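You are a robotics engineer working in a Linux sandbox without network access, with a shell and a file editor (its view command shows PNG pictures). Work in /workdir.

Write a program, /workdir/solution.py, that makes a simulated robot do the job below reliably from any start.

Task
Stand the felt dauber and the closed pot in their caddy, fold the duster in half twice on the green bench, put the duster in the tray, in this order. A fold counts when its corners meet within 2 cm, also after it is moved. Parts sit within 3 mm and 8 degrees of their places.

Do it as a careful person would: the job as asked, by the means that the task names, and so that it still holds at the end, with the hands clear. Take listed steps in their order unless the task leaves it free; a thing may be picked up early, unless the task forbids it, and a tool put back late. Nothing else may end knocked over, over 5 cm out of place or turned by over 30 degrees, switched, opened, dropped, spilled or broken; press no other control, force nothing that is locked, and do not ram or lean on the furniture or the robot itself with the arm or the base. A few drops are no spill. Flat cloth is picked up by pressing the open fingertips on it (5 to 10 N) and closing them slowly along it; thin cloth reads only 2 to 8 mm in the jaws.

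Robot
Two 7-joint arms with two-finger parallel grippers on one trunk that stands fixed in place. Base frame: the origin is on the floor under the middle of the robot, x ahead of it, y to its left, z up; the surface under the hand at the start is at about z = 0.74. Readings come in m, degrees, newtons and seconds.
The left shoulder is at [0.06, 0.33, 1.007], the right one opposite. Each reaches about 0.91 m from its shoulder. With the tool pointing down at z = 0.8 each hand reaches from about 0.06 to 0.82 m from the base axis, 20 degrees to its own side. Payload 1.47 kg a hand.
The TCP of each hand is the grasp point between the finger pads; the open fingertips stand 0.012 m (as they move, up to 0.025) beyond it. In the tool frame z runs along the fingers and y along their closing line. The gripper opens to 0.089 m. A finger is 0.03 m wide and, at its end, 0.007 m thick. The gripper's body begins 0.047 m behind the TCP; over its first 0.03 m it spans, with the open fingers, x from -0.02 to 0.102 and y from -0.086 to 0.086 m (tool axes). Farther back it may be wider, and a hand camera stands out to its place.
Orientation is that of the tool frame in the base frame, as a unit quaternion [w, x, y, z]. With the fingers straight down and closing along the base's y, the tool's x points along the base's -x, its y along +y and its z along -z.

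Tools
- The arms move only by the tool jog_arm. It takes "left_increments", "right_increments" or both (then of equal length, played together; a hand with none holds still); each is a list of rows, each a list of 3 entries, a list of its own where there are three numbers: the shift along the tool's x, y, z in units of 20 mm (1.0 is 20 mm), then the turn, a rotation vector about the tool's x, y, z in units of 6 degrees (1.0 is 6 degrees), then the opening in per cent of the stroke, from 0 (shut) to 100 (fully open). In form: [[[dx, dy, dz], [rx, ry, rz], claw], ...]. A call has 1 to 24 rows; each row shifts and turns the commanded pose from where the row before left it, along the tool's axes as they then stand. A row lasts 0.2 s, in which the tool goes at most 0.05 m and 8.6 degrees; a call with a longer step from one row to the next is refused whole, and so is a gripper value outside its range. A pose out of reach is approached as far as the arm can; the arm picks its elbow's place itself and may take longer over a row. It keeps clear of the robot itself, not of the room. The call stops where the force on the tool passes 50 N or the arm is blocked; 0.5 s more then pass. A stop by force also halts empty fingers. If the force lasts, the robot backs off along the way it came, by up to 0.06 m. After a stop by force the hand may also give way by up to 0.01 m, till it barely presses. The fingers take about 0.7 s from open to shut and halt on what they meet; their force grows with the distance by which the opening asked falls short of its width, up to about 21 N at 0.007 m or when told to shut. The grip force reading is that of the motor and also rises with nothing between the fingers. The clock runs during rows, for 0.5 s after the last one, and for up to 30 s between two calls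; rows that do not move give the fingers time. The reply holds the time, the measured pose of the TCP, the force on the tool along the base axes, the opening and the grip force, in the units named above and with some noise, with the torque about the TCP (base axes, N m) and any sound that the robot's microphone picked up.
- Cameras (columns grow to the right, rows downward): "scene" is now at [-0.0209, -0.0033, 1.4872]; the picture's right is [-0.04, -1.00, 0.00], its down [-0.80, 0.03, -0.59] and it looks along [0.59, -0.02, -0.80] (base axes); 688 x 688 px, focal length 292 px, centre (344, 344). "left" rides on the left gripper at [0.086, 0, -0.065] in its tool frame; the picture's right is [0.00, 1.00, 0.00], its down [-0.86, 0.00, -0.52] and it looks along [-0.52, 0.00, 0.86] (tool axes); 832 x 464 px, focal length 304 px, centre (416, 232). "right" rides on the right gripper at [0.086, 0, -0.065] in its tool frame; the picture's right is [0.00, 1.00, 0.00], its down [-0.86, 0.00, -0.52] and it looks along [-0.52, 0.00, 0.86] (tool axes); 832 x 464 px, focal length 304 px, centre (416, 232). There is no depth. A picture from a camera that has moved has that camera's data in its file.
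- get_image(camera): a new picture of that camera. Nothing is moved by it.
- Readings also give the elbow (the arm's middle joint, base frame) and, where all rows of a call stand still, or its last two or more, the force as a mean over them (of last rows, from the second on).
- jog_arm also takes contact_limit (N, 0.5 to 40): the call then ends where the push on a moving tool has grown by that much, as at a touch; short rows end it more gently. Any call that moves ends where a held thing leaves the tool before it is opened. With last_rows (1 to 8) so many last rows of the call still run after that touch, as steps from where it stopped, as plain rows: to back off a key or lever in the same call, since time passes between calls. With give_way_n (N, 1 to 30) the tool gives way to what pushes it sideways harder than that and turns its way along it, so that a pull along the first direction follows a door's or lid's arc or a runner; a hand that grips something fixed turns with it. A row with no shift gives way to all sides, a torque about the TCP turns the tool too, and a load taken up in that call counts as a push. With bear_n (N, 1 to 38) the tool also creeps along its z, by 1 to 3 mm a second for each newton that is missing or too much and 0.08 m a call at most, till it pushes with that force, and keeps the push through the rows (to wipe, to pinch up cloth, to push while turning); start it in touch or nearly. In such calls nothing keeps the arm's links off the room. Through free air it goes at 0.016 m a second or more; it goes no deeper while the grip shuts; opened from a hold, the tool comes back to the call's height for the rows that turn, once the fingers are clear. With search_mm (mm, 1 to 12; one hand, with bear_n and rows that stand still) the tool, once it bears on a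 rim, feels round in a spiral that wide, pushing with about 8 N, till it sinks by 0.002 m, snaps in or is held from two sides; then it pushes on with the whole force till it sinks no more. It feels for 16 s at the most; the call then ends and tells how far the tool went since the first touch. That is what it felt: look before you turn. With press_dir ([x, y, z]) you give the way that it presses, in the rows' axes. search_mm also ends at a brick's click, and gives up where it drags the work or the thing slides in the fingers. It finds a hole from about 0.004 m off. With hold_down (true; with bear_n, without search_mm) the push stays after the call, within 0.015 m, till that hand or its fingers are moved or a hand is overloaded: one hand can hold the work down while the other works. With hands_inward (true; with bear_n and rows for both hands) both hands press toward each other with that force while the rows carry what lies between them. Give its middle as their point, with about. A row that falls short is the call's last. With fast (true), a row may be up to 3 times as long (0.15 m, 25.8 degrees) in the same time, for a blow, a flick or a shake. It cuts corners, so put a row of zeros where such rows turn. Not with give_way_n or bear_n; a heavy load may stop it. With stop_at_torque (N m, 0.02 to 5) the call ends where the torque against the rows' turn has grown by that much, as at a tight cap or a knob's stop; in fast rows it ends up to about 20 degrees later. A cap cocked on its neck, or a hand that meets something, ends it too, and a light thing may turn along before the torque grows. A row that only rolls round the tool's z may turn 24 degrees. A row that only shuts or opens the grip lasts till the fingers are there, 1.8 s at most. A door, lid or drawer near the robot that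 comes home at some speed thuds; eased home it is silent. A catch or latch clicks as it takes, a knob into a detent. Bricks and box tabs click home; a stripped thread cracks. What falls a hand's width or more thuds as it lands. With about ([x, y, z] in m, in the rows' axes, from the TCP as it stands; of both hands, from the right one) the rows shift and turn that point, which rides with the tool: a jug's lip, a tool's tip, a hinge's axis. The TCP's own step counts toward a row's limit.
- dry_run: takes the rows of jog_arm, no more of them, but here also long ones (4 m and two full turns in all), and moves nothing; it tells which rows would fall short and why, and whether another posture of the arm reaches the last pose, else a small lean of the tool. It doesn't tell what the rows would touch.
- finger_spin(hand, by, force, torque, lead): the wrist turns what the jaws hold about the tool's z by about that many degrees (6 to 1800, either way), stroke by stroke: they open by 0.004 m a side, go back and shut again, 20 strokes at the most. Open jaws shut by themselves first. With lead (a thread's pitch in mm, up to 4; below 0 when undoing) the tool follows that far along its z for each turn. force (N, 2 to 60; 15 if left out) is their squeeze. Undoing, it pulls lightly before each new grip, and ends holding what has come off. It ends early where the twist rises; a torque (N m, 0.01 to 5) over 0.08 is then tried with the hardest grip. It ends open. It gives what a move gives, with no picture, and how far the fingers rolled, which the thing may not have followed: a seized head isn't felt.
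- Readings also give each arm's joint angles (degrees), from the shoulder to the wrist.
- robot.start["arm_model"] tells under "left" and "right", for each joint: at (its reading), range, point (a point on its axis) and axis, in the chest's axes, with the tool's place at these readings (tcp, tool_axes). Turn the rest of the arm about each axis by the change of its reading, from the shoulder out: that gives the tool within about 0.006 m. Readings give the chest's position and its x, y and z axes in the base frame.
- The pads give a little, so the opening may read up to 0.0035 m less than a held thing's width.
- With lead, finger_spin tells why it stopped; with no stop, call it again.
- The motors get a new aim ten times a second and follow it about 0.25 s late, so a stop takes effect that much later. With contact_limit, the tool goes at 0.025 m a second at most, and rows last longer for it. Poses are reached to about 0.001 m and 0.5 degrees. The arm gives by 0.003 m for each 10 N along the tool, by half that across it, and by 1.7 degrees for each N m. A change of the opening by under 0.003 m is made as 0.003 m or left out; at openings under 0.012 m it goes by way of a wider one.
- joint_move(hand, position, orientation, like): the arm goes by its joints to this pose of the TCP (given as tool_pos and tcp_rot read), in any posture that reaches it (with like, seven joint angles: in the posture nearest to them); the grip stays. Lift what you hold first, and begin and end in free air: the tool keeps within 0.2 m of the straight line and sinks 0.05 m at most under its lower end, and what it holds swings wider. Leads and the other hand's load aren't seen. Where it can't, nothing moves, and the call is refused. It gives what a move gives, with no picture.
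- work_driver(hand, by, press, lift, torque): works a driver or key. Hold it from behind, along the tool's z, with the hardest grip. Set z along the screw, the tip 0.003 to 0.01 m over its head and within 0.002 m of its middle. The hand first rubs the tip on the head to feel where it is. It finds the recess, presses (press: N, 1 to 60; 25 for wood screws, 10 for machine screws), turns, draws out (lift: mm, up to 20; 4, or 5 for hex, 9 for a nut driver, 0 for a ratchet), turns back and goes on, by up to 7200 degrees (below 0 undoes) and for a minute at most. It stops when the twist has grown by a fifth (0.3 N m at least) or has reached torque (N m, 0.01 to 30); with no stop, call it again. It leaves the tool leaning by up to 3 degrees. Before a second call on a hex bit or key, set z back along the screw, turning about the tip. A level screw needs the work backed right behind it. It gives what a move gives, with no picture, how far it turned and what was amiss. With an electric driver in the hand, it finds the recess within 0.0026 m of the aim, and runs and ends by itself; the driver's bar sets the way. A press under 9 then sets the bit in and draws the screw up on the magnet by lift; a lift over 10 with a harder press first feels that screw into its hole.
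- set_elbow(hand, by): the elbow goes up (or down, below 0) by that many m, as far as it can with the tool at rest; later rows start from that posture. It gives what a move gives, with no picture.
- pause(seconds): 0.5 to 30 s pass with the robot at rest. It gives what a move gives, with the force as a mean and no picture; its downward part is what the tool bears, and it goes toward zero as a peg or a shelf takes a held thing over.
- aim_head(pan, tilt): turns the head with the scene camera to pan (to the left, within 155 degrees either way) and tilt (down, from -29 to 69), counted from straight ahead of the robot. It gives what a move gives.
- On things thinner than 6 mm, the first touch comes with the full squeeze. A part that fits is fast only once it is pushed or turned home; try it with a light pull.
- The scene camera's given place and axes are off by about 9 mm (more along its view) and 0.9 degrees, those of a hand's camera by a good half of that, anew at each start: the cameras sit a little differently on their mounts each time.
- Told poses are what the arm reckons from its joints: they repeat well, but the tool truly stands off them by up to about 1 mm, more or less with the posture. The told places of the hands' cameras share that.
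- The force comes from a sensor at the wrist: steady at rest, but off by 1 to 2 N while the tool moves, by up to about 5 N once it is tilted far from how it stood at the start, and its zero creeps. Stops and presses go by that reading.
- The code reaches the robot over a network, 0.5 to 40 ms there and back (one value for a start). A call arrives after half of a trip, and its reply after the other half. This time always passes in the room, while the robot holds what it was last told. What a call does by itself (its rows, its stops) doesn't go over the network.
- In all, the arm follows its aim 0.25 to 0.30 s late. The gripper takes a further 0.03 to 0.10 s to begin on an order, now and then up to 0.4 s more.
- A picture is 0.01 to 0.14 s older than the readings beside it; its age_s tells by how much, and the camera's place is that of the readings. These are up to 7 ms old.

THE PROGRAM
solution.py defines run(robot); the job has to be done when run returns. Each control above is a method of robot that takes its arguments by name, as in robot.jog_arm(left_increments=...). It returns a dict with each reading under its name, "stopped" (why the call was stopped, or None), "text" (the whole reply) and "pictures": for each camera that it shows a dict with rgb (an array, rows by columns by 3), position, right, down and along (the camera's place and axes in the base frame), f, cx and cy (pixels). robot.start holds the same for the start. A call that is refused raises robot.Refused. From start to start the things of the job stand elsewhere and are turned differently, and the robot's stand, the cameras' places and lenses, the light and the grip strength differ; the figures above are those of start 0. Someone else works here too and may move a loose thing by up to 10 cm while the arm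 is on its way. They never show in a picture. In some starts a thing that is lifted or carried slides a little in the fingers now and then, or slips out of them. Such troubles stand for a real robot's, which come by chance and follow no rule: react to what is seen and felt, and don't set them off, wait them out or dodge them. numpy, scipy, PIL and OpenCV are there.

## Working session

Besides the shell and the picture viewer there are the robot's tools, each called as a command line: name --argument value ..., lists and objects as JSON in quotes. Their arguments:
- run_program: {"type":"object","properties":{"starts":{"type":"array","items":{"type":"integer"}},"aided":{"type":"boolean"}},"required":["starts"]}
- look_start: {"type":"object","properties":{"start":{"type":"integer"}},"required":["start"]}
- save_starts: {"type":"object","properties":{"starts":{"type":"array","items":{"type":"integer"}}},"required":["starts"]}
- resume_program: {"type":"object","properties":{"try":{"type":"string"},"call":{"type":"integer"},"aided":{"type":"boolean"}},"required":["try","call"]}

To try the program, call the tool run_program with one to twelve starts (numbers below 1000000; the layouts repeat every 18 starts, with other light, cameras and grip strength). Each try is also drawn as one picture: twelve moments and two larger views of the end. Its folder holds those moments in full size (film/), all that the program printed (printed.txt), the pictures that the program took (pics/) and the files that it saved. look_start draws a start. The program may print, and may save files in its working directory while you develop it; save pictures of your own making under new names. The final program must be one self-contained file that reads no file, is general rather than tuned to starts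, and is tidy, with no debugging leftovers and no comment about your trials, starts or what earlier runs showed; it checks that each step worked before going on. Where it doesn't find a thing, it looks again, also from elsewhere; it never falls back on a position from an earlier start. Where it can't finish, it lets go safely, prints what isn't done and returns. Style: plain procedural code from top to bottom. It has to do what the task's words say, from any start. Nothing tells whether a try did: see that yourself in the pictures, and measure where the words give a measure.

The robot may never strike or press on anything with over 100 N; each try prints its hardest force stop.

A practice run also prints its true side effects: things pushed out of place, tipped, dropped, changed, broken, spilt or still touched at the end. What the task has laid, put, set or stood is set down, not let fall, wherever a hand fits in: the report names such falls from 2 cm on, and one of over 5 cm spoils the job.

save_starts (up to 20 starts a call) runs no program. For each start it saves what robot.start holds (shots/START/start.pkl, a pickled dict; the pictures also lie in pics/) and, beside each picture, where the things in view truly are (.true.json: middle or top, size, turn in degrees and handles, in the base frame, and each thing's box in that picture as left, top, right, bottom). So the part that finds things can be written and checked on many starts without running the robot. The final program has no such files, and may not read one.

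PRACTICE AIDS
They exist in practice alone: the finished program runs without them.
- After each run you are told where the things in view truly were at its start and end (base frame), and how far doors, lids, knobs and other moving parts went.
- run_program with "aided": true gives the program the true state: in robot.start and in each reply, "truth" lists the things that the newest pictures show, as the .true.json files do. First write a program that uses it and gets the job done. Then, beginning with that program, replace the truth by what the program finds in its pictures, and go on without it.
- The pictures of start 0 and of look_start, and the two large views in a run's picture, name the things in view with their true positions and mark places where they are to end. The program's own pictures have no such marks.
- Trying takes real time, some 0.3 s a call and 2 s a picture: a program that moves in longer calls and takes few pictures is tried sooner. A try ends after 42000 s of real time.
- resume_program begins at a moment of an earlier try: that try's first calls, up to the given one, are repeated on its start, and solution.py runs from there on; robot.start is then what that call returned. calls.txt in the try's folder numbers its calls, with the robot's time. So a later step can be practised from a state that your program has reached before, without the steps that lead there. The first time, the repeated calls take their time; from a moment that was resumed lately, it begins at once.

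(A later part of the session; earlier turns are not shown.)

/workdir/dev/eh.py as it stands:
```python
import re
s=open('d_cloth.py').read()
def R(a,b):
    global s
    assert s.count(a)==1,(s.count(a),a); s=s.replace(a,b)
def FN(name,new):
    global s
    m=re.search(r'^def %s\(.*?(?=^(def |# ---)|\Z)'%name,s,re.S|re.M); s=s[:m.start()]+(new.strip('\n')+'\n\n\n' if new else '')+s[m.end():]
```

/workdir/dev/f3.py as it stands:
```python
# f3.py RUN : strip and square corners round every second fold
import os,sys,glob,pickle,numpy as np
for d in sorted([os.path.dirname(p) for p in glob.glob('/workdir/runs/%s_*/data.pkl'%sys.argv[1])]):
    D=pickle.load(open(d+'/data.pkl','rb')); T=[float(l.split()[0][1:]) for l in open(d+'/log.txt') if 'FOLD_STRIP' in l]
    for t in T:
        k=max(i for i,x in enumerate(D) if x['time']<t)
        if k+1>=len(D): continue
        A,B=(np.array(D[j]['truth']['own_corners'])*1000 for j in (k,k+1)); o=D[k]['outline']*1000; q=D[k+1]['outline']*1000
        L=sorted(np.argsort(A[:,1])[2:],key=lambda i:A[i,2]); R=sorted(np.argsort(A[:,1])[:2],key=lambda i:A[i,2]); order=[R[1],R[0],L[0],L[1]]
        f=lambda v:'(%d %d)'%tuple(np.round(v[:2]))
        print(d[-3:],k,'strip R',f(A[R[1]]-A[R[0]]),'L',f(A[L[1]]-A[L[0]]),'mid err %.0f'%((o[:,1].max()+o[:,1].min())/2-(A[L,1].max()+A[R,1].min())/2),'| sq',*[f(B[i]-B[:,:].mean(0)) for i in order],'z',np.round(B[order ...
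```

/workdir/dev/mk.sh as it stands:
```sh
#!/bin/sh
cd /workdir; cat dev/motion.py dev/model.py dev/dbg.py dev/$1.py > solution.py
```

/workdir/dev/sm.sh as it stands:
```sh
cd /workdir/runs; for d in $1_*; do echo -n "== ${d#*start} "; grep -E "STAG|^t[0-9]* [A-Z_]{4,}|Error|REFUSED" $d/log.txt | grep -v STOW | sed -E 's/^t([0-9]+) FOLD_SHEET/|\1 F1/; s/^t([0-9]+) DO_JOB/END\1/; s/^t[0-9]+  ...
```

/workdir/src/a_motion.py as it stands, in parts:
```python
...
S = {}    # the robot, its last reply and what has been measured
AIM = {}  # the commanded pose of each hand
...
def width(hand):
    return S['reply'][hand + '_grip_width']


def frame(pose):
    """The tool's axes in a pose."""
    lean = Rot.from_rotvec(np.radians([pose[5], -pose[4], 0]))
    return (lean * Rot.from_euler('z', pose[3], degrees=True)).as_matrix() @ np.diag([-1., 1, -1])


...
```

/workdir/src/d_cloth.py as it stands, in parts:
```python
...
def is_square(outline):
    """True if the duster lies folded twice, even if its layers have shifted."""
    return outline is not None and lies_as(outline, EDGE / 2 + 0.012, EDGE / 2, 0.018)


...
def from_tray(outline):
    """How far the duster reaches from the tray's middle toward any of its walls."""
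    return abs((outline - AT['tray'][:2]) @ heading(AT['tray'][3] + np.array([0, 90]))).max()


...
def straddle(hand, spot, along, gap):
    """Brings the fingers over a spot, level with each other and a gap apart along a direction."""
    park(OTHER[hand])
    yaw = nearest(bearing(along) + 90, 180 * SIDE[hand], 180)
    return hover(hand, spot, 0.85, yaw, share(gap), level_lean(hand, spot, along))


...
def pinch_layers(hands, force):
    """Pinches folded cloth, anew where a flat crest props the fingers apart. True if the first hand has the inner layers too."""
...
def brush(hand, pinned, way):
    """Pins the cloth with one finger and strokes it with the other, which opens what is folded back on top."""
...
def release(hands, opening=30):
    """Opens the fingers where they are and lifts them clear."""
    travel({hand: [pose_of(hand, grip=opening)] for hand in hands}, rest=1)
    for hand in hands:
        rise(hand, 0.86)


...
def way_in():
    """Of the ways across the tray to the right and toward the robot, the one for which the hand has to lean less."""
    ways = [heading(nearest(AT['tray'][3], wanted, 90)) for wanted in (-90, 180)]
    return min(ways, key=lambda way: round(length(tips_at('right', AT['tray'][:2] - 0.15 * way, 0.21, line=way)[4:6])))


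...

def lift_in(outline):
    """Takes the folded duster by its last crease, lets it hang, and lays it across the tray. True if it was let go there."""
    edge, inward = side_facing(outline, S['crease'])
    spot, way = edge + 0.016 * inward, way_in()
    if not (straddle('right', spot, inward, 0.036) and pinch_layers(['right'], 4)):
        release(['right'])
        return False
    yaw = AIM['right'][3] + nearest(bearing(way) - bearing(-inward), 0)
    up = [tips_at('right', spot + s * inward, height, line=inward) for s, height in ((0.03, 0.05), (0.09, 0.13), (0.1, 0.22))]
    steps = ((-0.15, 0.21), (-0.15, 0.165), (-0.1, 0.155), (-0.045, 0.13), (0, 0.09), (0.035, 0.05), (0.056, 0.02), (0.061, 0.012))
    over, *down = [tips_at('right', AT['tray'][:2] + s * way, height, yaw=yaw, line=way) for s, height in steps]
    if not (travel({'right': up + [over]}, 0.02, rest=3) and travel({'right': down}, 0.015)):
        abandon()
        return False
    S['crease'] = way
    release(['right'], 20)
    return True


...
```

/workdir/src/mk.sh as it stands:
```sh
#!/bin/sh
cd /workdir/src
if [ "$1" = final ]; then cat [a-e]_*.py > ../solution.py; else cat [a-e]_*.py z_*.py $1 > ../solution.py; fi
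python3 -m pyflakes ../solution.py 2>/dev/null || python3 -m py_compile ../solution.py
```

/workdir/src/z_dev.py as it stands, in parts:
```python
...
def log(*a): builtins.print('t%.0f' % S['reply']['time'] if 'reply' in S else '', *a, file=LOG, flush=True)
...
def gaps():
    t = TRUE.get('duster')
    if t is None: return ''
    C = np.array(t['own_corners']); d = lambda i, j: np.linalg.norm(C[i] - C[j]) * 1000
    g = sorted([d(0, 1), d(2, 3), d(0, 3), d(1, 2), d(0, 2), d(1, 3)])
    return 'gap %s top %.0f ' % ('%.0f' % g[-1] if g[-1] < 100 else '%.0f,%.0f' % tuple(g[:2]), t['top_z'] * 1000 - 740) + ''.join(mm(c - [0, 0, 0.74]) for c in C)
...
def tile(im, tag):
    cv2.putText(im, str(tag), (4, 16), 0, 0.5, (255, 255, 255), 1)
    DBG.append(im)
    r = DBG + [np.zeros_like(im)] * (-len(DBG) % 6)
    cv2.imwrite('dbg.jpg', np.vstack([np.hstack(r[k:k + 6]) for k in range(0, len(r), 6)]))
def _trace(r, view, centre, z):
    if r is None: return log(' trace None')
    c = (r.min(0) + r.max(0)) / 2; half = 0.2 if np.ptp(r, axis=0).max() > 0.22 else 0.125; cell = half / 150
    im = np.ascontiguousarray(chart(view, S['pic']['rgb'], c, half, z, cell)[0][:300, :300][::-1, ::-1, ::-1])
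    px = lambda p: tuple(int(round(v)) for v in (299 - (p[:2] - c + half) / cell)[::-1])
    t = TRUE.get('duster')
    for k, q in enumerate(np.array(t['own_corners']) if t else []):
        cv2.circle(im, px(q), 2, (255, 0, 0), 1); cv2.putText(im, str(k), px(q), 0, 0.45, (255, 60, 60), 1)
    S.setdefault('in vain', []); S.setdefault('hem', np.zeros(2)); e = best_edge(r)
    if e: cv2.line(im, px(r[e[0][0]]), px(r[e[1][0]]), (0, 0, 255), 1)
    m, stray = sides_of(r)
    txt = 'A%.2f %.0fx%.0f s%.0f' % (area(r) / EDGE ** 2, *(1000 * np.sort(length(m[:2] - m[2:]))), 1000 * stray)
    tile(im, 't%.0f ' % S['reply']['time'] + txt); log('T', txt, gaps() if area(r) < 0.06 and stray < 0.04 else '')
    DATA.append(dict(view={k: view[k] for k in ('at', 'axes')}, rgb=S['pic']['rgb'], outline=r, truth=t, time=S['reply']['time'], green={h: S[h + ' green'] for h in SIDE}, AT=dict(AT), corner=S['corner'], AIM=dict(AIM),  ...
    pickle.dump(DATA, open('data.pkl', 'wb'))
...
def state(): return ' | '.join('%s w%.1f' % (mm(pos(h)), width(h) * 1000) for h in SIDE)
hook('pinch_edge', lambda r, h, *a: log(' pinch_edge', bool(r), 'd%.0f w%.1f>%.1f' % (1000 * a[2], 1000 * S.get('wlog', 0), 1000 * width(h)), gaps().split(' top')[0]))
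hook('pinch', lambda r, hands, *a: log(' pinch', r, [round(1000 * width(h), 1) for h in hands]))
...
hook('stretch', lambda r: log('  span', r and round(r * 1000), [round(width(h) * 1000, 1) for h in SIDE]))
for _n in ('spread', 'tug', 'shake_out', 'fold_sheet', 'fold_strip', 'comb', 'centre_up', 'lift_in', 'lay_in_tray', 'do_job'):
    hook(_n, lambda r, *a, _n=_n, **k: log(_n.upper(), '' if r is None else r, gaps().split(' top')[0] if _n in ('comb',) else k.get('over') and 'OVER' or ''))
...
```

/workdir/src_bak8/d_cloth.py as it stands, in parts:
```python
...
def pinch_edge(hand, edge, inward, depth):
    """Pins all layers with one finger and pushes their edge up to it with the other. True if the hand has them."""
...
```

```bash
cd /workdir/dev; sh sm.sh 162 | sed 's/OPEN/@/g'
```

```text
== 238 S S S S |453 F1 @55 u2.3 2.7 F2 S S |667 F1 @59 h3.9 7.4 F2 E21 (13 -17)g21 S S S S S |1137 F1 @63 u12.9 2.7 F2 S S S S S O S |1858 F1 @55 h5.5 5.9 F2 S S 
== 239 S S S |433 F1 @63 u12.0 3.6 F2 S S S |774 F1 @55 h2.9 3.1 F2 S S S SH S S S S S S S S S O 
== 240 S S S SH S S S S S O S S S S |1467 F1 @63 u10.1 2.4 F2 S S S S |1854 F1 @55 u1.9 2.9 F2 S S gap 3,49 
== 241 S S S S |565 F1 @59 h2.8 2.8 F2 S S S SH S S |1024 F1 @63 u11.6 2.0 F2 S S S S S SH S S S O S 
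== 242 S S S |524 F1 S |649 F1 @63 h3.7 3.3 F2 E26 (8 -24)g29 S S S S S S SH S S S S |1432 F1 @55 u1.9 3.0 F2 S |1600 F1 @59 h3.7 3.0 F2 E38 (-30 22)g36 S S S S REFUSED joint_move it found no way there; nothing moved S SH S S 
== 243 S S S S |480 F1 @63 u12.2 3.2 F2 S S S |858 F1 @55 u2.2 2.9 F2 S S S SH S S S S S S S O S S 
== 244 S S |298 F1 @55 h3.6 2.2 F2 E25 (-13 21)g24 S S S SH S S S S |948 F1 @59 u11.5 2.2 F2 S S S SH S S S S S O S S 
== 245 S S S S |411 F1 @55 h2.8 2.0 F2 E24 (-18 15)g21 S S S SH S S S |961 F1 @59 h3.6 2.8 F2 E6 (-6 1)g28 u2.0 E16 (-9 13)g29 u2.0 E19 (-10 16)g28 LAY False S S S S S S S |1736 F1 @63 u11.2 2.0 F2 S S S S 
== 246 S S S |366 F1 @63 h3.1 2.7 F2 E17 (-9 14)g23 h3.7 IN E11 (5 -9)g20 LAY True END490 gap 20 
== 247 S S S S SH S S |639 F1 @55 u2.3 3.2 F2 S S S O S |1391 F1 @59 h3.2 2.9 F2 E26 (19 -18)g31 S S S SH S S S |1906 F1 @63 h7.5 2.3 F2 S 
== 248 S S |316 F1 @55 h3.9 2.0 F2 E18 (-10 15)g24 S S S S S |778 F1 @59 h2.7 2.0 F2 E19 (-10 16)g25 S S |1094 F1 @63 h2.7 2.7 F2 E14 (3 14)g25 u2.0 E18 (2 18)g23 LAY False S S S S S S S S S S SH S S S S 
== 249 S S |281 F1 @63 u1.9 2.7 F2 S S S |630 F1 @55 u1.9 2.4 F2 S S S SH S S S O S S S O S 
```

```bash
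cd /workdir/runs; diff <(sed '/development hooks/,$d' 152_start201/solution.py) <(sed '/development hooks/,$d' 162_start238/solution.py) | grep -E '^[<>]' | grep -vE 'way_in|in_tray|tray|"""' | cut -c1-190 | head -70; python3 ../dev/f3.py 162 | cut -c1-130; echo; python3 ../dev/f3.py 152 | cut -c1-130
```

```text
< def tips_at(hand, spot, height, lean=(0, 0), yaw=None, grip=None):
> def tips_at(hand, spot, height, lean=(0, 0), yaw=None, grip=None, line=None):
<     pose[:3] = np.r_[spot, BENCH + height] - TIP * frame(leaned(hand, pose))[:, 2]
<     return leaned(hand, pose)
>     pose[:3] = np.r_[spot, BENCH + height] - TIP * frame(leaned(hand, pose, line))[:, 2]
>     return leaned(hand, pose, line)
<     play({hand: [pose_of(hand, grip=AIM[hand][6] * part) for part in np.r_[1, 1, 1, np.linspace(1, 0, 8), 0, 0]] for hand in hands}, bear_n=force)
>     parts = np.r_[1, 1, 1, np.linspace(1, 0, 8), 0, 0]
>     play({hand: [pose_of(hand, grip=AIM[hand][6] * part) for part in parts] for hand in hands}, bear_n=force)
<     for _ in range(2):
<         travel({hand: [pose_of(hand, z=AIM[hand][2] + 0.004)] for hand in hands}, rest=3)
<         hands = [hand for hand in hands if not 0.0024 < width(hand) < 0.0075]
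<         if not hands:
<             break
<         travel({hand: [pose_of(hand, grip=share(max(width(hand), 0.008) + 0.013))] for hand in hands}, rest=2)
<         gather(hands, force)
<     return True
>     propped = hands
>     for _ in range(3):
>         travel({hand: [pose_of(hand, z=AIM[hand][2] + 0.004)] for hand in propped}, rest=3)
>         propped = [hand for hand in propped if width(hand) > 0.0075]
>         if not propped:
>             return width(hands[0]) > 0.0024
>         travel({hand: [pose_of(hand, grip=share(width(hand) + 0.013))] for hand in propped}, rest=2)
>         gather(propped, force)
>     return False
< def fold_strip(outline):
> def fold_strip(outline, opening=55):
<     if not (hover('left', far - 0.1 * way, 0.87, turn + 180, 55) and hover('right', near + 0.15 * way, 0.87, turn, 55)
<             and back_to_back([(middle, 0.06, 55)], turn, span, 0.035) and pinch_layers(SIDE, 8)):
>     if not (hover('left', far - 0.1 * way, 0.87, turn + 180, opening) and hover('right', near + 0.15 * way, 0.87, turn, opening)
>             and back_to_back([(middle, 0.06, opening)], turn, span, 0.035) and pinch_layers(list(SIDE), 8)):
<     for _ in range(8):
>     for _ in range(12):
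<         for _ in range(2):
<             if outline is not None and lies_as(outline, EDGE, EDGE / 2, 0.008):
<                 fold_strip(outline)
<                 outline = see_duster(S['patch'] + [-0.06, -0.04], 0.97)
<                 if corners_meet(outline):
<                     return outline
>         if outline is not None and lies_as(outline, EDGE, EDGE / 2, 0.008):
>             fold_strip(outline)
>             outline = see_duster(S['patch'] + [-0.06, -0.04], 0.97)
>             if corners_meet(outline):
>                 return outline
< 
< 
<     spot = edge + 0.016 * inward
<         return release(['right'])
<     up = [tips_at('right', spot + s * inward, height) for s, height in ((0.03, 0.05), (0.09, 0.13), (0.1, 0.23))]
<                    for s, height in ((-0.15, 0.23), (-0.15, 0.165), (-0.1, 0.155), (-0.045, 0.13), (0, 0.09), (0.035, 0.05), (0.058, 0.02), (0.064, 0.012))]
<     if travel({'right': up + [over]}, 0.02, rest=3) and travel({'right': down}, 0.015):
<     elif has_cloth('right'):
<         return abandon()
>         release(['right'])
>         return False
>     yaw = AIM['right'][3] + nearest(bearing(way) - bearing(-inward), 0)
>     up = [tips_at('right', spot + s * inward, height, line=inward) for s, height in ((0.03, 0.05), (0.09, 0.13), (0.1, 0.22))]
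>     steps = ((-0.15, 0.21), (-0.15, 0.165), (-0.1, 0.155), (-0.045, 0.13), (0, 0.09), (0.035, 0.05), (0.056, 0.02), (0.061, 0.012))
>     if not (travel({'right': up + [over]}, 0.02, rest=3) and travel({'right': down}, 0.015)):
>         abandon()
>         return False
>     S['crease'] = way
>     return True
< def see_both(centre):
<     outline = see_duster(centre, 0.97)
<     for _ in range(5):
<         lift_in(outline)
<         if not is_square(outline):
>     for _ in range(3):
238 8 strip R (-4 1) L (-4 2) mid err -2 | sq (-8 -154) (12 -132) (0 142) (-4 144) z [1, 1, 3, 2]
238 14 strip R (3 0) L (-3 6) mid err -3 | sq (9 -7) (4 -6) (-7 5) (-6 7) z [1, 3, 5, 4]
238 24 strip R (5 6) L (-2 11) mid err 3 | sq (-12 -140) (-15 -139) (14 134) (14 146) z [1, 2, 2, 1]
238 42 strip R (6 1) L (-2 3) mid err -3 | sq (-12 -6) (-22 -5) (16 3) (18 7) z [1, 2, 2, 1]
239 8 strip R (-3 0) L (-2 -4) mid err -3 | sq (-3 -132) (0 -132) (5 132) (-1 132) z [2, 1, 1, 2]
239 16 strip R (-2 -1) L (7 0) mid err -3 | sq (22 -26) (-10 8) (-8 10) (-5 10) z [1, 2, 3, 4]
240 31 strip R (2 9) L (11 14) mid err 0 | sq (-2 -132) (-7 -148) (0 136) (8 144) z [2, 1, 10, 16]
240 40 strip R (17 -2) L (-1 6) mid err -6 | sq (15 -116) (-17 -144) (0 127) (1 133) z [8, 13, 3, 3]
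241 11 strip R (-6 0) L (8 2) mid err -2 | sq (-10 11) (36 -26) (-38 21) (12 -6) z [2, 2, 6, 1]
241 21 strip R (7 6) L (0 17) mid err 2 | sq (5 -120) (-12 -140) (2 122) (5 137) z [9, 7, 2, 10]
242 13 strip R (12 10) L (5 9) mid err -0 | sq (12 -16) (-7 6) (-5 6) (1 4) z [3, 1, 1, 2]
242 29 strip R (-5 13) L (50 10) mid err 2 | sq (-12 -140) (4 -142) (-31 154) (38 128) z [1, 1, 12, 6]
242 34 strip R (3 3) L (9 11) mid err -2 | sq (11 -15) (-5 11) (-16 8) (10 -3) z [6, 1, 12, 11]
243 9 strip R (5 7) L (-1 1) mid err -1 | sq (0 -133) (-3 -140) (0 136) (3 138) z [3, 1, 2, 1]
243 18 strip R (7 5) L (-9 6) mid err -3 | sq (5 -145) (4 -141) (2 135) (-12 151) z [1, 2, 1, 1]
244 5 strip R (7 -1) L (2 1) mid err 3 | sq (2 2) (-6 4) (-4 4) (8 -10) z [1, 1, 18, 15]
244 17 strip R (-2 -9) L (0 6) mid err 1 | sq (-8 -146) (-2 -132) (4 136) (6 142) z [1, 3, 1, 2]
245 6 strip R (6 5) L (-1 6) mid err 1 | sq (5 -4) (-8 4) (-4 9) (7 -9) z [1, 1, 3, 1]
245 16 strip R (5 2) L (3 5) mid err 1 | sq (3 -8) (-5 -15) (-2 13) (3 11) z [1, 1, 5, 5]
245 33 strip R (-2 -9) L (0 -3) mid err 3 | sq (-5 -146) (-2 -132) (3 140) (4 138) z [7, 4, 1, 1]
246 6 strip R (-3 -3) L (-4 7) mid err -2 | sq (3 -8) (-11 7) (7 -7) (1 9) z [1, 1, 3, 6]
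247 11 strip R (9 18) L (27 -16) mid err -0 | sq (2 -131) (-9 -147) (-9 147) (17 132) z [10, 1, 9, 11]
247 30 strip R (-4 2) L (-13 7) mid err -1 | sq (-8 7) (14 -13) (-2 1) (-4 6) z [1, 7, 4, 1]
247 40 strip R (2 6) L (-3 19) mid err -1 | sq (30 -24) (-18 10) (12 -10) (-24 25) z [1, 1, 1, 20]
248 4 strip R (4 4) L (6 -4) mid err 3 | sq (0 0) (0 6) (-8 7) (6 -12) z [1, 1, 6, 3]
248 13 strip R (12 13) L (3 13) mid err 2 | sq (8 -11) (-5 10) (-8 6) (4 -4) z [5, 1, 11, 12]
248 19 strip R (2 1) L (5 -8) mid err -3 | sq (2 -10) (-5 -7) (4 15) (-1 2) z [1, 3, 1, 9]
249 4 strip R (6 3) L (0 -4) mid err 2 | sq (0 -119) (-11 -141) (4 140) (7 119) z [3, 1, 2, 1]
249 12 strip R (7 14) L (17 27) mid err 2 | sq (-14 -127) (-20 -142) (6 129) (28 141) z [9, 2, 0, 1]

187 12 strip R (6 10) L (-1 6) mid err 1 | sq (8 -44) (-24 -12) (-10 43) (27 13) z [1, 1, 1, 1]
200 6 strip R (5 8) L (5 6) mid err 2 | sq (-3 -2) (2 5) (-8 7) (9 -11) z [1, 1, 2, 3]
201 4 strip R (5 8) L (1 3) mid err 4 | sq (5 -9) (1 3) (-3 5) (-2 0) z [1, 1, 3, 4]
202 5 strip R (-2 3) L (-4 -3) mid err -3 | sq (0 -10) (-3 4) (3 6) (0 0) z [1, 1, 1, 14]
203 7 strip R (4 4) L (-4 -2) mid err 2 | sq (-1 -1) (-2 6) (0 6) (4 -11) z [1, 1, 3, 5]
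204 11 strip R (4 4) L (6 -3) mid err -1 | sq (-44 -16) (42 -17) (-26 36) (28 -4) z [1, 7, 1, 1]
205 4 strip R (5 7) L (4 2) mid err 1 | sq (4 -6) (2 4) (-4 4) (-2 -2) z [1, 1, 1, 3]
206 7 strip R (4 5) L (1 0) mid err 2 | sq (4 -6) (-8 10) (-5 10) (9 -14) z [1, 1, 1, 1]
207 7 strip R (0 4) L (-3 1) mid err -3 | sq (3 -8) (-1 2) (-1 0) (-2 6) z [1, 1, 3, 1]
208 6 strip R (6 5) L (6 4) mid err 1 | sq (-1 -6) (1 1) (-1 4) (2 1) z [0, 1, 1, 7]
209 5 strip R (6 1) L (-2 2) mid err 0 | sq (3 -4) (0 0) (0 0) (-4 2) z [1, 1, 16, 15]
```

```bash
cd /workdir/runs; for r in $(ls | cut -d_ -f1 | uniq -c | awk '$1>=4{print $2}'); do d=$(ls -d ${r}_* | head -1); [ -f $d/log.txt ] || continue; echo -n "$r [$(sed -n '/^def fold_strip/,+1p' $d/solution.py | tail -1 | cut -c8-75)] "; for d in ${r}_*; do awk '/FOLD_STRIP/{f=1; next} f&&/ T /{if(match($0,/gap [0-9,]+/)) printf "%s ", substr($0,RSTART+4,RLENGTH-4); else printf "x "; f=0}' $d/log.txt; done; echo; done; ls ../src_bak*/d_cloth.py | xargs grep -l "def comb"
```

```text
032 [] 
033 [Takes both layers at the strip's right end and carries them over in ] 
037 [short']=0.008] 20 x 
062 [Takes both layers at the strip's right end and carries them over in ] 7 60 24 x 48 30 12 x 
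063 [Takes both layers this deep at the strip's right end and carries the] 6,8 11 x 10 4,16 4,22 35 15 7,17 20 14,30 47 
071 [Takes both layers at the strip's right end and carries them over in ] 43 14 20 99 25 18 
073 [Takes both layers at the strip's right end and carries them over in ] 10 10 26 65 34 21 53 12 x 
087 [Takes both layers at the strip's right end and carries them over in ] x 11 21 14 x 27 20 16 16 25 52 11 70 
101 [Takes both layers at the strip's right end and carries them over in ] 63 46 9 12 17 16,18 97 x 31 7 9 46 6,21 12 29 
118 [Takes both layers at the strip's right end and carries them over in ] 70 x 92 37 96 33 71 64 14,16 57 x 48 
131 [Takes both layers at the strip's right end and carries them over in ] 63 44 x 84 77 78 75 41 64 x x x 34 63 84 
137 [Lifts the strip along its short middle line, so that the halves hang] 24 53 18 21 27 11 23 25 34 64 36 19 18 24 21 x 
147 [Lifts the strip along its short middle line, so that the halves hang] 47 28 x 28 x 34 26 x 47 x x x x x x 22 
149 [folded'] = 1] x x 84 74 x x 20 37 28 x x 
152 [folded'] = 1] 89 25 16 16 18 x 13 29 15 10 17 
160 [folded'] = 1] 12 4,11 10 28 25 16 5,21 59 x 4,22 
161 [ = np.random.default_rng(int(outline[0, 0] * 1e6))] 
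162 [n'] = S.get('n', int(o[0, 0] * 1e6)) + 1; op = (55, 59, 63)[S['n'] %] 3,31 21 3,12 x 3,6 47 13,18 6,43 87 17,26 29 16,74 36 4,8 4,21 24 6,15 21 28 x 23 21,30 31 x 24 25 25 21,25 18,26 
../src_bak8/d_cloth.py
```

```bash
cd /workdir/runs; d=$(ls -d 101_* | head -1); sed -n '/^def pinch_edge/,/^def [a-z_]*(.*/p' $d/solution.py | head -30; sed -n '/^def fold_strip/,/^def ears/p' $d/solution.py | head -50; echo ======; d=$(ls -d 131_* | head -1); sed -n '/^def pinch_edge/,/^def [a-z_]*(.*/p' $d/solution.py | head -30; sed -n '/^def fold_strip/,/^def ears/p' $d/solution.py | head -32
```

```text
def pinch_edge(hand, edge, inward, depth, most):
    """Pins all layers with one finger and pushes their edge up to it with the other.

    A bunch thicker than most lies crosswise and is gripped anew. Gives its first thickness, or None if the hand is empty.
    """
    span, tilt = depth + 0.007, 1.5
    if not straddle(hand, edge + inward * (depth - span / 2), inward, span):
        return None
    roll = AIM[hand][4:6].copy()
    move(hand, lean=roll + tilt * inward)
    idle = touch([hand])[0]
    for _ in range(3):
        play({hand: [pose_of(hand, lean=roll + tilt * inward)] * 5}, bear_n=10)
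        force, torque = load(hand) - idle
        uneven = -(torque[:2] @ left_of(inward) + 0.02 * force[:2] @ inward) / max(force[2], 5) / (span + 0.007) - 0.05
        if abs(uneven) < 0.15:
            break
        tilt += 1.6 * np.clip(uneven, -0.5, 0.5)
    pinned = AIM[hand][:2] + inward * span / 2

    def drawn_to(gaps):
        return {hand: [pose_of(hand, pinned - inward * gap / 2, lean=roll + tilt * span / max(gap, 0.02) * inward, grip=share(gap)) for gap in gaps]}

    play(drawn_to(np.r_[np.linspace(span, 0, 9)[1:], 0, 0]), bear_n=10)
    thickness = width(hand)
    for force in (4, 3):
        if width(hand) > most:
            play(drawn_to([0.02, 0.02]), bear_n=10)
            play(drawn_to([0.012, 0.006, 0, 0, 0]), bear_n=force)
    return thickness if has_cloth(hand) else release([hand])
def fold_strip(outline):
    """Takes both layers at the strip's right end and carries them over in an arc to its left end."""
    middles = sides_of(outline)[0]
    start, goal = sorted(middles[np.argmax(length(middles[:2] - middles[2:]))::2], key=lambda middle: middle[1])
    way, depth = unit(goal - start), 0.042
    S['crease'] = -way
    thickness = pinch_edge('left', start, way, depth, 0.0078)
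    if not thickness:
        return
    doubled = 0.0055 < thickness < 0.0078
    radius = (length(goal - start) - (0.004 if doubled else 0.013)) / 2 - depth
    way = unit(way - 0.018 * left_of(way))
    arc = [(radius * (1 - np.cos(a)), radius * np.sin(a), np.interp(a, [1.05, 2.6], [0, 30]), 0) for a in np.radians(np.r_[15:151:15, 162, 172])]
    off = [(2 * radius, 0.014, 30, 25)] * 3 + [(2 * radius + 0.025, 0.053, 30, 25), (2 * radius + 0.025, 0.078, 0, 25)]
    arc, off = ([tips_at('left', start + (depth + s) * way, height + 0.002, -lean * way, grip=grip) for s, height, lean, grip in steps] for steps in (arc, off))
    if travel({'left': arc}, 0.02) and not travel({'left': off}, 0.02):
        travel({'left': off[2:]}, 0.02)
    release(['left'])


def pat(outline):
    """Brushes the open side of the folded duster, which the grip has bent up, outward and presses it down."""
    edge, inward = side_facing(outline, -S['crease'])
    for aside in (0, 0.055):
        spot = edge + aside * left_of(inward)
        if straddle('left', spot + 0.075 * inward, left_of(inward), 0):
            travel({'left': [tips_at('left', spot + s * inward, height) for s, height in ((0.075, 0.018), (0.02, 0.012))]}, 0.015)
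            move('left', z=BENCH + 0.008, step=0.005, contact_limit=3)
            play({'left': [AIM['left']] * 6}, bear_n=15)
    rise('left', 0.86)


def is_neat(outline):
    return is_square(outline) and length(stagger(outline)) < 0.026


def is_flat(outline):
    """True if the duster lies open, with none of its corners turned in."""
    if cover(outline) < 0.975 or not lies_as(outline, EDGE, EDGE, 0.011):
        return False
    inward = side_facing(outline, heading(0))[1]
    return min(np.ptp(outline @ unit(inward + side * left_of(inward))) for side in (1, -1)) > EDGE * 2 ** 0.5 - 0.019


def lay_flat(outline):
    """Works on the duster till it lies flat and open. Its outline, or None."""
    S['hem'], S['in vain'], tugs, fails = np.zeros(2), [], 0, 0
    for _ in range(60):
        if outline is None or is_flat(outline):
            return outline
======
def pinch_edge(hand, edge, inward, depth):
    """Pins all layers with one finger and pushes their edge up to it with the other. True if the hand has them."""
    span, tilt = depth + 0.007, 1.5
    if not straddle(hand, edge + inward * (depth - span / 2), inward, span):
        return False
    roll = AIM[hand][4:6] - (AIM[hand][4:6] @ inward) * inward
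    move(hand, lean=roll + tilt * inward)
    idle = touch([hand])[0]
    for _ in range(3):
        play({hand: [pose_of(hand, lean=roll + tilt * inward)] * 5}, bear_n=10)
        force, torque = load(hand) - idle
        uneven = -(torque[:2] @ left_of(inward) + 0.02 * force[:2] @ inward) / max(force[2], 5) / (span + 0.007) - 0.15
        if abs(uneven) < 0.15:
            break
        tilt += 1.6 * np.clip(uneven, -0.5, 0.5)
    pinned = AIM[hand][:2] + inward * span / 2
    play({hand: [pose_of(hand, pinned - inward * gap / 2, lean=roll + tilt * span / max(gap, 0.03) * inward, grip=share(gap))
                 for gap in np.r_[np.linspace(span, 0, 9)[1:], 0, 0]]}, bear_n=10)
    return has_cloth(hand) or release([hand])


def regrip(hand, inward):
def fold_strip(outline):
    """Takes both layers at the strip's right end and carries them over in an arc to its left end."""
    middles = sides_of(outline)[0]
    start, goal = sorted(middles[np.argmax(length(middles[:2] - middles[2:]))::2], key=lambda middle: middle[1])
    way, depth = unit(goal - start), 0.06
    S['crease'] = -way
    if not pinch_edge('left', start, way, depth):
        return
    if width('left') > 0.008:
        regrip('left', way)
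    radius = (length(goal - start) - 0.012) / 2 - depth
    way = unit(way - 0.018 * left_of(way))
    arc = [(radius * (1 - np.cos(a)), radius * np.sin(a), np.interp(a, [1.05, 2.6], [0, 30]), 0) for a in np.radians(np.r_[15:151:15, 162, 172])]
    off = [(2 * radius, 0.014, 30, 25)] * 3 + [(2 * radius + 0.025, 0.053, 30, 25), (2 * radius + 0.025, 0.078, 0, 25)]
    arc, off = ([tips_at('left', start + (depth + s) * way, height + 0.002, -lean * way, grip=grip) for s, height, lean, grip in steps] for steps in (arc, off))
    if travel({'left': arc}, 0.02) and not travel({'left': off}, 0.02):
        travel({'left': off[2:]}, 0.02)
    release(['left'])


def comb(outline, crease, depths):
    """Brushes the top layer away from a crease, along the open side beside it, from these depths behind the open side opposite."""
    edge, inward = side_facing(outline, -crease)
    sideways = unit(left_of(inward) * (left_of(inward) @ -closed_corner(outline)[1]))
    hand = nearer_hand(edge)
    for aside, depth in depths:
        brush(hand, edge + aside * sideways + depth * inward, -inward)


def neaten(outline):
    """Combs the folded duster till its corners lie together. Its outline, and whether they do."""
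    for combed, enough in enumerate((0.013, 0.015, 0.0165, 0.0165, 0.0165)):
```

```bash
cd /workdir/runs; for r in 087 101; do for d in ${r}_*; do echo -n "${d#*start}: "; awk '/FOLD_SHEET/{f=1; next} f&&/ T /{if(match($0,/gap [0-9,]+/)) printf "g%s ", substr($0,RSTART+4,RLENGTH-4); else printf "x "} f&&/pinch/{gsub(/^t[0-9]+ +/,""); gsub(/pinch_edge True/,"pe"); gsub(/pinch True/,"p"); gsub(/ gap.*/,""); printf "%s ", $0} /FOLD_STRIP/{printf "F2 "} /LIFT_IN|COMB/{printf "%s ", $2} /SPREAD|SHAKE/{if(f)printf "| "; f=0}' $d/log.txt | cut -c1-260; echo; done; done | grep -v '^$'
```

```text
85: g2,6 pe d42 w8.1>3.2 F2 x pinch False [0.0, 5.7] | 
86: g6,8 pe d42 w7.6>7.6 F2 g11 g8 g9 pe d50 w2.4>2.4 g13 
87: g6,8 pe d42 w5.3>5.3 F2 g21 g18 g16 pe d50 w2.4>2.4 g20 g13 g12 g15 
88: g7,7 pe d42 w5.6>5.6 F2 g14 g11 g11 pe d50 w2.5>2.5 g15 g18 
89: g8,14 pe d42 w12.8>12.5 F2 x | g9,13 pe d42 w6.4>6.4 F2 g27 g27 g27 pe d50 w3.2>3.2 g25 g21 g21 g18 
90: g5,7 pe d42 w6.7>6.7 F2 g20 g11 g13 pe d50 w2.5>2.5 x x x x p [4.5] | 
91: g3,9 pe d42 w8.5>3.7 F2 g16 g18 g18 pe d50 w2.7>2.7 g53 g60 g48 g40 g38 x g38 p [3.1] | 
92: g5,5 pe d42 w5.0>5.0 F2 g16 g16 g16 pe d50 w3.2>3.2 g22 g22 
93: g5,28 pe d42 w8.1>4.5 F2 g25 g12 g12 pe d50 w2.4>2.4 g12 g19 g19 
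94: g6,47 pe d42 w7.2>7.2 F2 g52 g53 g52 pe d50 w3.2>3.2 g13 
96: g10,11 pe d42 w7.6>7.6 F2 g11 g12 g13 pe d50 w6.0>6.0 g12 
98: g1,5 pe d42 w8.4>3.2 F2 g70 g18 | 
108: g4,11 pe d42 w7.7>7.7 F2 g63 x x pinch False [0.0, 2.6] | 
109: g12,39 pe d42 w8.7>3.6 F2 g46 g50 g50 pe d50 w6.7>6.7 g44 
110: g5,5 pe d42 w5.2>5.2 F2 g9 g9 g28 g28 g29 pe d50 w5.6>5.6 g23 g23 g9 
111: g8,8 pe d42 w6.8>6.8 F2 g12 g12 g11 pe d50 w3.2>3.2 g7 
112: g4,8 pe d42 w7.5>7.5 F2 g17 g13 g16 g14 pe d50 w2.7>2.7 x x x x p [6.1] p [6.1] p [2.0] | g14,17 pe d42 w6.8>6.8 F2 g16,18 
113: g11,13 pe d42 w6.5>6.5 F2 g97 g62 | 
114: g11,14 pe d42 w11.2>11.2 F2 x | g9,16 pe d42 w2.5>2.5 F2 g31 g17 g17 pe d50 w3.1>3.1 g20 g37 g31 g28 g27 g27 g27 p [8.1] p [5.6] p [2.0] | 
115: g5,8 pe d42 w7.2>7.2 F2 g7 g5 g36 g37 pe d50 w3.6>3.6 g29 g23 g20 
116: g6,8 pe d42 w4.7>4.7 F2 g9 g12 g12 pe d50 w4.7>4.7 g17 g17 
117: g8,36 pe d42 w2.6>2.6 F2 g46 g33 g33 pe d50 w2.9>2.9 g34 g33 g34 g34 x g34 p [1.9] | g6,7 pe d42 w7.0>7.0 F2 g6,21 g84 g85 pe d50 w2.9>2.9 
118: 
124: g6,7 pe d42 w7.1>7.1 F2 g12 g10 g11 pe d50 w2.4>2.4 g20 g25 g24 g25 g24 x g24 p [2.0] | g5,20 pe d42 w7.1>7.1 F2 g29 g29 g29 pe d50 w4.8>4.8 g21 g21 
```

```bash
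cd /workdir/runs; x() { sed -n '/^def pinch_edge/,/^def release/p;/^def fold_sheet/,/^def pat/p' $(ls -d $1_* | head -1)/solution.py; }; diff <(x 087) <(x 101) | grep '^[<>]' | cut -c1-170 | head -20; echo ==== 101 v 118; diff <(x 101) <(x 118) | grep '^[<>]' | grep -v '"""' | cut -c1-170 | head -44;  for r in 118; do for d in ${r}_*; do echo -n "${d#*start}: "; awk '/FOLD_SHEET/{f=1; next} f&&/ T /{if(match($0,/gap [0-9,]+/)) printf "g%s ", substr($0,RSTART+4,RLENGTH-4); else printf "x "} f&&/pinch/{gsub(/^t[0-9]+ +/,""); gsub(/pinch_edge True/,"pe"); gsub(/pinch True/,"p"); gsub(/ gap.*/,""); printf "%s ", $0} /FOLD_STRIP/{printf "F2 "} /SPREAD|SHAKE/{if(f)printf "| "; f=0}' $d/log.txt | cut -c1-150; echo; done; done | grep -v '^$'
```

```text
<     radius = (length(goal - start) - (0.009 if doubled else 0.019)) / 2 - depth
>     radius = (length(goal - start) - (0.004 if doubled else 0.013)) / 2 - depth
==== 101 v 118
< def pinch_edge(hand, edge, inward, depth, most):
< 
<     A bunch thicker than most lies crosswise and is gripped anew. Gives its first thickness, or None if the hand is empty.
> def pinch_edge(hand, edge, inward, depth):
<         return None
>         return False
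<         uneven = -(torque[:2] @ left_of(inward) + 0.02 * force[:2] @ inward) / max(force[2], 5) / (span + 0.007) - 0.05
>         uneven = -(torque[:2] @ left_of(inward) + 0.02 * force[:2] @ inward) / max(force[2], 5) / (span + 0.007) - 0.15
>     play({hand: [pose_of(hand, pinned - inward * gap / 2, lean=roll + tilt * span / max(gap, 0.03) * inward, grip=share(gap))
>                  for gap in np.r_[np.linspace(span, 0, 9)[1:], 0, 0]]}, bear_n=10)
>     return has_cloth(hand) or release([hand])
<     def drawn_to(gaps):
<         return {hand: [pose_of(hand, pinned - inward * gap / 2, lean=roll + tilt * span / max(gap, 0.02) * inward, grip=share(gap)) for gap in gaps]}
<     play(drawn_to(np.r_[np.linspace(span, 0, 9)[1:], 0, 0]), bear_n=10)
<     thickness = width(hand)
<     for force in (4, 3):
<         if width(hand) > most:
<             play(drawn_to([0.02, 0.02]), bear_n=10)
<             play(drawn_to([0.012, 0.006, 0, 0, 0]), bear_n=force)
<     return thickness if has_cloth(hand) else release([hand])
> def brush(hand, pinned, way):
>     if straddle(hand, pinned + 0.003 * way, way, 0.006):
>         touch([hand])
>         play({hand: [AIM[hand]] * 4}, bear_n=8)
>         start = AIM[hand].copy()
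>         for gaps in (np.linspace(0.006, 0.084, 14), (0.084, 0.084)):
>             if play({hand: [pose_of(hand, start[:2] + (gap / 2 - 0.003) * way, grip=share(gap)) for gap in gaps]}, bear_n=8):
>                 break
>     rise(hand, 0.86)
<     way, depth = unit(goal - start), 0.042
>     way, depth = unit(goal - start), 0.06
<     thickness = pinch_edge('left', start, way, depth, 0.0078)
<     if not thickness:
>     if not pinch_edge('left', start, way, depth):
<     doubled = 0.0055 < thickness < 0.0078
<     radius = (length(goal - start) - (0.004 if doubled else 0.013)) / 2 - depth
>     radius = (length(goal - start) - 0.012) / 2 - depth
< def pat(outline):
> def open_hem(outline):
>     edge, inward = side_facing(outline, -S['crease'])
>     for aside, depth in ((0, 0.095), (0.05, 0.087)):
>         brush('left', edge + aside * left_of(inward) + depth * inward, -inward)
> 
> 
126: g8,11 pe d60 w11.2>11.2 F2 g70 g14 g14 pe d50 w2.9>2.9 g33 g26 g25 g20 
127: g1,5 pe d60 w10.6>10.6 F2 x | 
128: g3,13 pe d60 w4.3>4.3 F2 g92 g34 g33 g34 pe d50 w2.6>2.6 x x x p [5.3] p [6.3] p [2.0] | 
129: g4,9 pe d60 w4.1>4.1 F2 g37 g24 g23 pe d50 w4.8>4.8 g19 
130: g9,46 pe d60 w4.0>4.0 F2 g96 g50 g60 g60 pe d50 w2.7>2.7 g67 
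131: g2,5 pe d60 w8.7>8.7 F2 g33 g32 g47 g48 pe d50 w5.7>5.7 g50 
132: g9,10 pe d60 w10.8>10.8 F2 g71 g15 g16 pe d50 w3.3>3.3 g18 g12 
133: g13,28 pe d60 w4.1>4.1 F2 g64 g29 g28 pe d50 w2.9>2.9 g15 
134: g10,21 pe d60 w6.7>6.7 F2 g14,16 g11 g12 pe d50 w2.3>2.3 g14 g14 
135: g5,9 pe d60 w9.1>9.1 F2 g57 g13 g13 pe d50 w2.8>2.8 g26 
136: g6,18 pe d60 w9.9>9.9 F2 x | 
137: g5,17 pe d60 w2.8>2.8 F2 g48 g23 g22 pe d50 w2.8>2.8 g24 g25 g18 g19 g16 
```

```bash
cd /workdir/runs; d=$(ls -d 101_* | head -1); sed -n '/^def fold_duster/,/the job$/p' $d/solution.py; sed -n '/^def load/,/^def /p;/^def touch/,/^def /p;/^def straddle/,/^def /p;/^def brush/,/^def /p' $d/solution.py | head -60
```

```text
def fold_duster():
    """Spreads the duster and folds it twice, starting over where a step has gone wrong. Its outline when folded, or None."""
    outline = see_duster(S['patch'])
    for _ in range(8):
        outline = lay_flat(outline)
        if outline is None:
            break
        fold_sheet(outline)
        outline = see_duster(S['patch'])
        for _ in range(2):
            if outline is not None and lies_as(outline, EDGE, EDGE / 2, 0.008):
                fold_strip(outline)
                outline = see_duster(S['patch'] + [-0.06, 0.08], 0.97)
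                if is_square(outline):
                    pat(outline)
                    outline = see_duster(outline.mean(0), 0.97)
                    if is_neat(outline):
                        return outline
    return None


# ---------------------------------------------------------------- the duster into the tray

def route(side, turn):
    """A way into the tray for the folded duster, closed corner first: the places of its middle and the directions of its diagonal.

    It follows one of the tray's diagonals, but starts out turned by so many degrees from it.
    """
    ways = heading(nearest(AT['tray'][3], -90, 90) + side * (45 - np.linspace(turn, min(turn, 12), 9))).T
    left_to_go = np.interp(turn, (0, 20), (0.29, 0.268)) / 8 * (np.cumsum(ways[::-1], 0)[::-1] - ways[-1])
    return AT['tray'][:2] - left_to_go + 0.035 * (ways - ways[-1]), ways


def toil(plan):
    """How poor a route is: for its turn, for being hard to reach and for passing close to the caddy."""
    middles, ways = route(*plan)
    flanks = np.vstack([middles + aside * left_of(ways.T).T for aside in (-0.112, -0.08, 0.08, 0.112)])
    room = min(length(flanks - AT[name][:2]).min() for name in ('lid', 'dauber'))
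    grips = middles + 0.062 * ways
    leans = [strain('right', grips[0], left_of(ways[0])) - 18, strain('right', grips[3]) - 27, min(strain(hand, middles[0]) for hand in SIDE) - 16]
    return plan[1] + 8 * np.maximum(leans, 0).sum() + 4000 * max(0.035 - room, 0)


def slide(outline, goal, way):
    """Slides the folded duster to a goal under the fingertips, turning its last crease to face this way."""
    middle, turn = sides_of(outline)[0].mean(0), nearest(bearing(way) - bearing(-side_facing(outline, S['crease'])[1]), 0)
    hand = min(SIDE, key=lambda hand: strain(hand, middle) + strain(hand, goal))
    if straddle(hand, middle, heading(bearing(goal - shoulder(hand)[:2]) + 90 - turn), 0.05):
        touch([hand])
        travel({hand: [AIM[hand]] * 2 + [leaned(hand, pose_of(hand, goal, yaw=AIM[hand][3] + turn, lean=(0, 0)))]}, 0.018, bear_n=5)
        S['crease'] = way
    rise(hand, 0.86)


def closed_corner(outline):
    """The corner where the two creases meet, and the direction in which it points."""
    outward = -unit(side_facing(outline, S['crease'])[1] + side_facing(outline, -left_of(S['crease']))[1])
    middle = sides_of(outline)[0].mean(0)
    return middle + outward * ((outline - middle) @ outward).max(), outward


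def draw_in(outline, middles, ways):
    """Takes the folded duster by its closed corner, where all layers hang together, and draws it low over the rim."""
    corner, outward = closed_corner(outline)
    if not pinch_edge('right', corner, -outward, 0.05, 0.02):
        return
    fading = np.linspace(1, 0, len(ways))
    spots = middles + 0.068 * ways
    spots += fading[:, None] * (AIM['right'][:2] - spots[0])
    yaws = AIM['right'][3] + nearest(bearing(ways.T) - bearing(outward), 0)
    yaws += fading * (AIM['right'][3] - yaws[0])
    heights = np.interp(length(spots - spots[-1]), [0, 0.04, 0.1], [0.022, 0.045, 0.06])
    travel({'right': [tips_at('right', spots[0], 0.02)] + [tips_at('right', spot, height, yaw=yaw) for spot, height, yaw in zip(spots, heights, yaws)]}, 0.015)
    if length(AIM['right'][:2] - spots[-1]) < 0.02:
        for s, height in ((0.008, 0.022), (0.01, 0.036), (0.035, 0.045)):
            travel({'right': [tips_at('right', spots[-1] + s * ways[-1], height, grip=40)]}, 0.015, rest=2)
    release(['right'], 40)
    S['crease'] = heading(bearing(ways[-1]) + 45)


def smooth(outline, crease, other):
    """Pins a crease with one finger and strokes the top layer out with the other, on the half that is far from the other crease."""
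    edge, inward = side_facing(outline, crease)
    pinned = edge + 0.015 * inward - 0.03 * other
    back = np.clip((edge - AT['tray'][:2]) @ inward + 0.085, 0, 0.015)
    if straddle('right', pinned + 0.009 * inward, inward, 0.058):
        travel({'right': [pose_of('right', z=BENCH + 0.06), pose_of('right', pinned + 0.029 * inward, BENCH + 0.035)]}, 0.012)
        move('right', z=BENCH + 0.008, step=0.005, contact_limit=3)
        play({'right': [AIM['right']] * 3}, bear_n=10)
        play({'right': [pose_of('right', pinned + (0.029 + part * (0.012 - back)) * inward, grip=share(0.058 + part * 0.024))
                        for part in np.r_[np.linspace(0, 1, 6), 1]]}, bear_n=10)
    rise('right', 0.86)


def from_tray(outline):
    """How far the duster reaches from the tray's middle toward any of its walls."""
    return abs((outline - AT['tray'][:2]) @ heading(AT['tray'][3] + np.array([0, 90]))).max()


def see_both(centre):
    """Looks at the duster and finds the tray anew. The duster's outline, or None."""
    outline = see_duster(centre, 0.97)
    tray = find(S['view'], 'tray', AT['tray'], 0.05)
    if tray is None:
        survey(['tray'])
    else:
        AT['tray'] = tray
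    return outline


def lay_in_tray(outline):
    """Brings the folded duster into the tray. True if it is seen to lie there with its corners together."""
    plan = min(((side, turn) for turn in range(0, 81, 4) for side in (-1, 1)), key=toil)
    for _ in range(10):
        if outline is None or not 0.2 < cover(outline) < 0.33:
            return False
        middles, ways = route(*plan)
        middle, outward = sides_of(outline)[0].mean(0), closed_corner(outline)[1]
        if from_tray(outline) < 0.1:
            break
        if length(middle - middles[-1]) < 0.045:
            slide(outline, middles[-1], heading(nearest(AT['tray'][3], bearing(S['crease']), 90)))
            outline = see_both(middles[-1])
        elif length(middle - middles[-1]) < 0.2 or length(middle - middles[0]) < 0.012 and outward @ ways[0] > 0.99:
            draw_in(outline, middles, ways)
            outline = see_both(middles[-1])
        else:
            slide(outline, middles[0], heading(bearing(ways[0]) + 45))
            outline = see_both(middles[0])
    creases = [S['crease'], -left_of(S['crease'])]
    for strokes in range(4):
        if not is_square(outline) or from_tray(outline) > 0.115:
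            return False
        if strokes == 3 or length(stagger(outline)) < 0.016:
            break
        worse = np.argmax(stagger(outline))
        smooth(outline, creases[worse], creases[1 - worse])
        outline = see_both(AT['tray'][:2])
    return length(stagger(outline)) < 0.022


# ---------------------------------------------------------------- the job
def load(hand):
    """The force and the torque on the tool."""
    return np.array([S['reply'][hand + '_force'], S['reply'][hand + '_torque']])


def frame(pose):
def straddle(hand, spot, along, gap):
    """Brings the fingers over a spot, level with each other and a gap apart along a direction."""
    park(OTHER[hand])
    yaw = nearest(bearing(along) + 90, 180 * SIDE[hand], 180)
    return hover(hand, spot, 0.85, yaw, share(gap), leaned(hand, pose_of(hand, spot, 0.86, yaw, (0, 0)), left_of(along))[4:6])


def touch(hands):
def touch(hands):
    """Lowers the fingertips till they touch. Gives the loads that were felt just before."""
    travel({hand: [pose_of(hand, z=BENCH + 0.055)] for hand in hands}, rest=2)
    idle = [load(hand) for hand in hands]
    for hand in hands:
        move(hand, z=BENCH + 0.008, step=0.005, contact_limit=3)
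    return idle


def pinch(hands, force=8):
```

```bash
cd /workdir; cp -r src src_bak12; cd src; cat ../dev/eh.py - > e.py <<'E'

old=open([p for p in sorted(__import__('glob').glob('/workdir/runs/101_*/solution.py'))][0]).read()
def O(name): return re.search(r'^def %s\(.*?(?=^(def |# ---))'%name,old,re.S|re.M).group(0)
FN('touch',O('touch'))
R("def brush(hand, pinned, way):",O('pinch_edge')+"def brush(hand, pinned, way):")
FN('back_to_back','')
FN('fold_strip',O('fold_strip')+O('pat'))
R("""            outline = see_duster(S['patch'] + [-0.06, -0.04], 0.97)
            if corners_meet(outline):
""","""            outline = see_duster(S['patch'] + [-0.06, 0.08], 0.97)
            if is_square(outline):
                pat(outline)
                outline = see_duster(outline.mean(0), 0.97)
            if corners_meet(outline):
""")
R("""    if not (straddle('right', spot, inward, 0.036) and pinch_layers(['right'], 4)):
        release(['right'])
        return False
""","""    if not take_crease(edge, inward):
        release(['right'])
        return False
    spot = AIM['right'][:2].copy()
""")
R("spot, way = edge + 0.016 * inward, way_in()","way = way_in()")
R("def lift_in(outline):",'''def take_crease(edge, inward):
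    return straddle('right', edge + 0.016 * inward, inward, 0.036) and pinch_layers(['right'], 4)


def lift_in(outline):''')
open('d_cloth.py','w').write(s.rstrip('\n')+'\n')
a=open('a_motion.py').read()
if 'def load' not in a: open('a_motion.py','w').write(a.replace('def frame(pose):',O('load')+'def frame(pose):'))
E
python3 e.py; rm e.py; sed -i '/^def load(hand)/d' z_dev.py
python3 - <<'E'
s=open('/workdir/src/z_dev.py').read()
s=s.replace("""log(' pinch_edge', bool(r), 'd%.0f w%.1f>%.1f' % (1000 * a[2], 1000 * S.get('wlog', 0), 1000 * width(h)), gaps().split(' top')[0])""","""log('EDGE%.0f' % (1000 * a[2]), '%.1f>%.1f' % (1000 * (r or 0), 1000 * width(h)))""")
s=s.replace("'fold_strip', 'comb'","'fold_strip', 'pat', 'comb'").replace("tile(im, 't%.0f '","S['k'] = len(DATA); tile(im, 't%.0f '")
open('/workdir/src/z_dev.py','w').write(s)
E
cat > ../dev/b3.py <<'E'
class Over(Exception): pass
_lf = lay_flat
def lay_flat(o):
    if S.get('folded'): raise Over
    return _lf(o)
_fs = fold_strip
def fold_strip(o):
    S['folded'] = 1; S['v'] = int(o[0, 0] * 1e6) % 2; log('STRIP', gaps().split(' top')[0])
    return _fs(o)
_pat = pat
def pat(o):
    log('BEFORE', gaps().split(' top')[0]); return _pat(o)
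_sd = see_duster
def see_duster(*a):
    if S['reply']['time'] > 650 and not S.get('folded'): raise Over
    return _sd(*a)
_cm = corners_meet
def corners_meet(o):
    return _cm(o) or (is_square(o) and from_tray(o) > 0.15 and not log('FORCED', gaps().split(' top')[0]))
_tc = take_crease
def take_crease(edge, inward):
    return pinch_edge('right', edge, inward, 0.038, 0.0085) if S['v'] else _tc(edge, inward)
_dj = do_job
def do_job():
    try: return _dj()
    except Over: return 'time'
def stow(name): return True
E
sh mk.sh ../dev/b3.py
```

```text
(no output)
```

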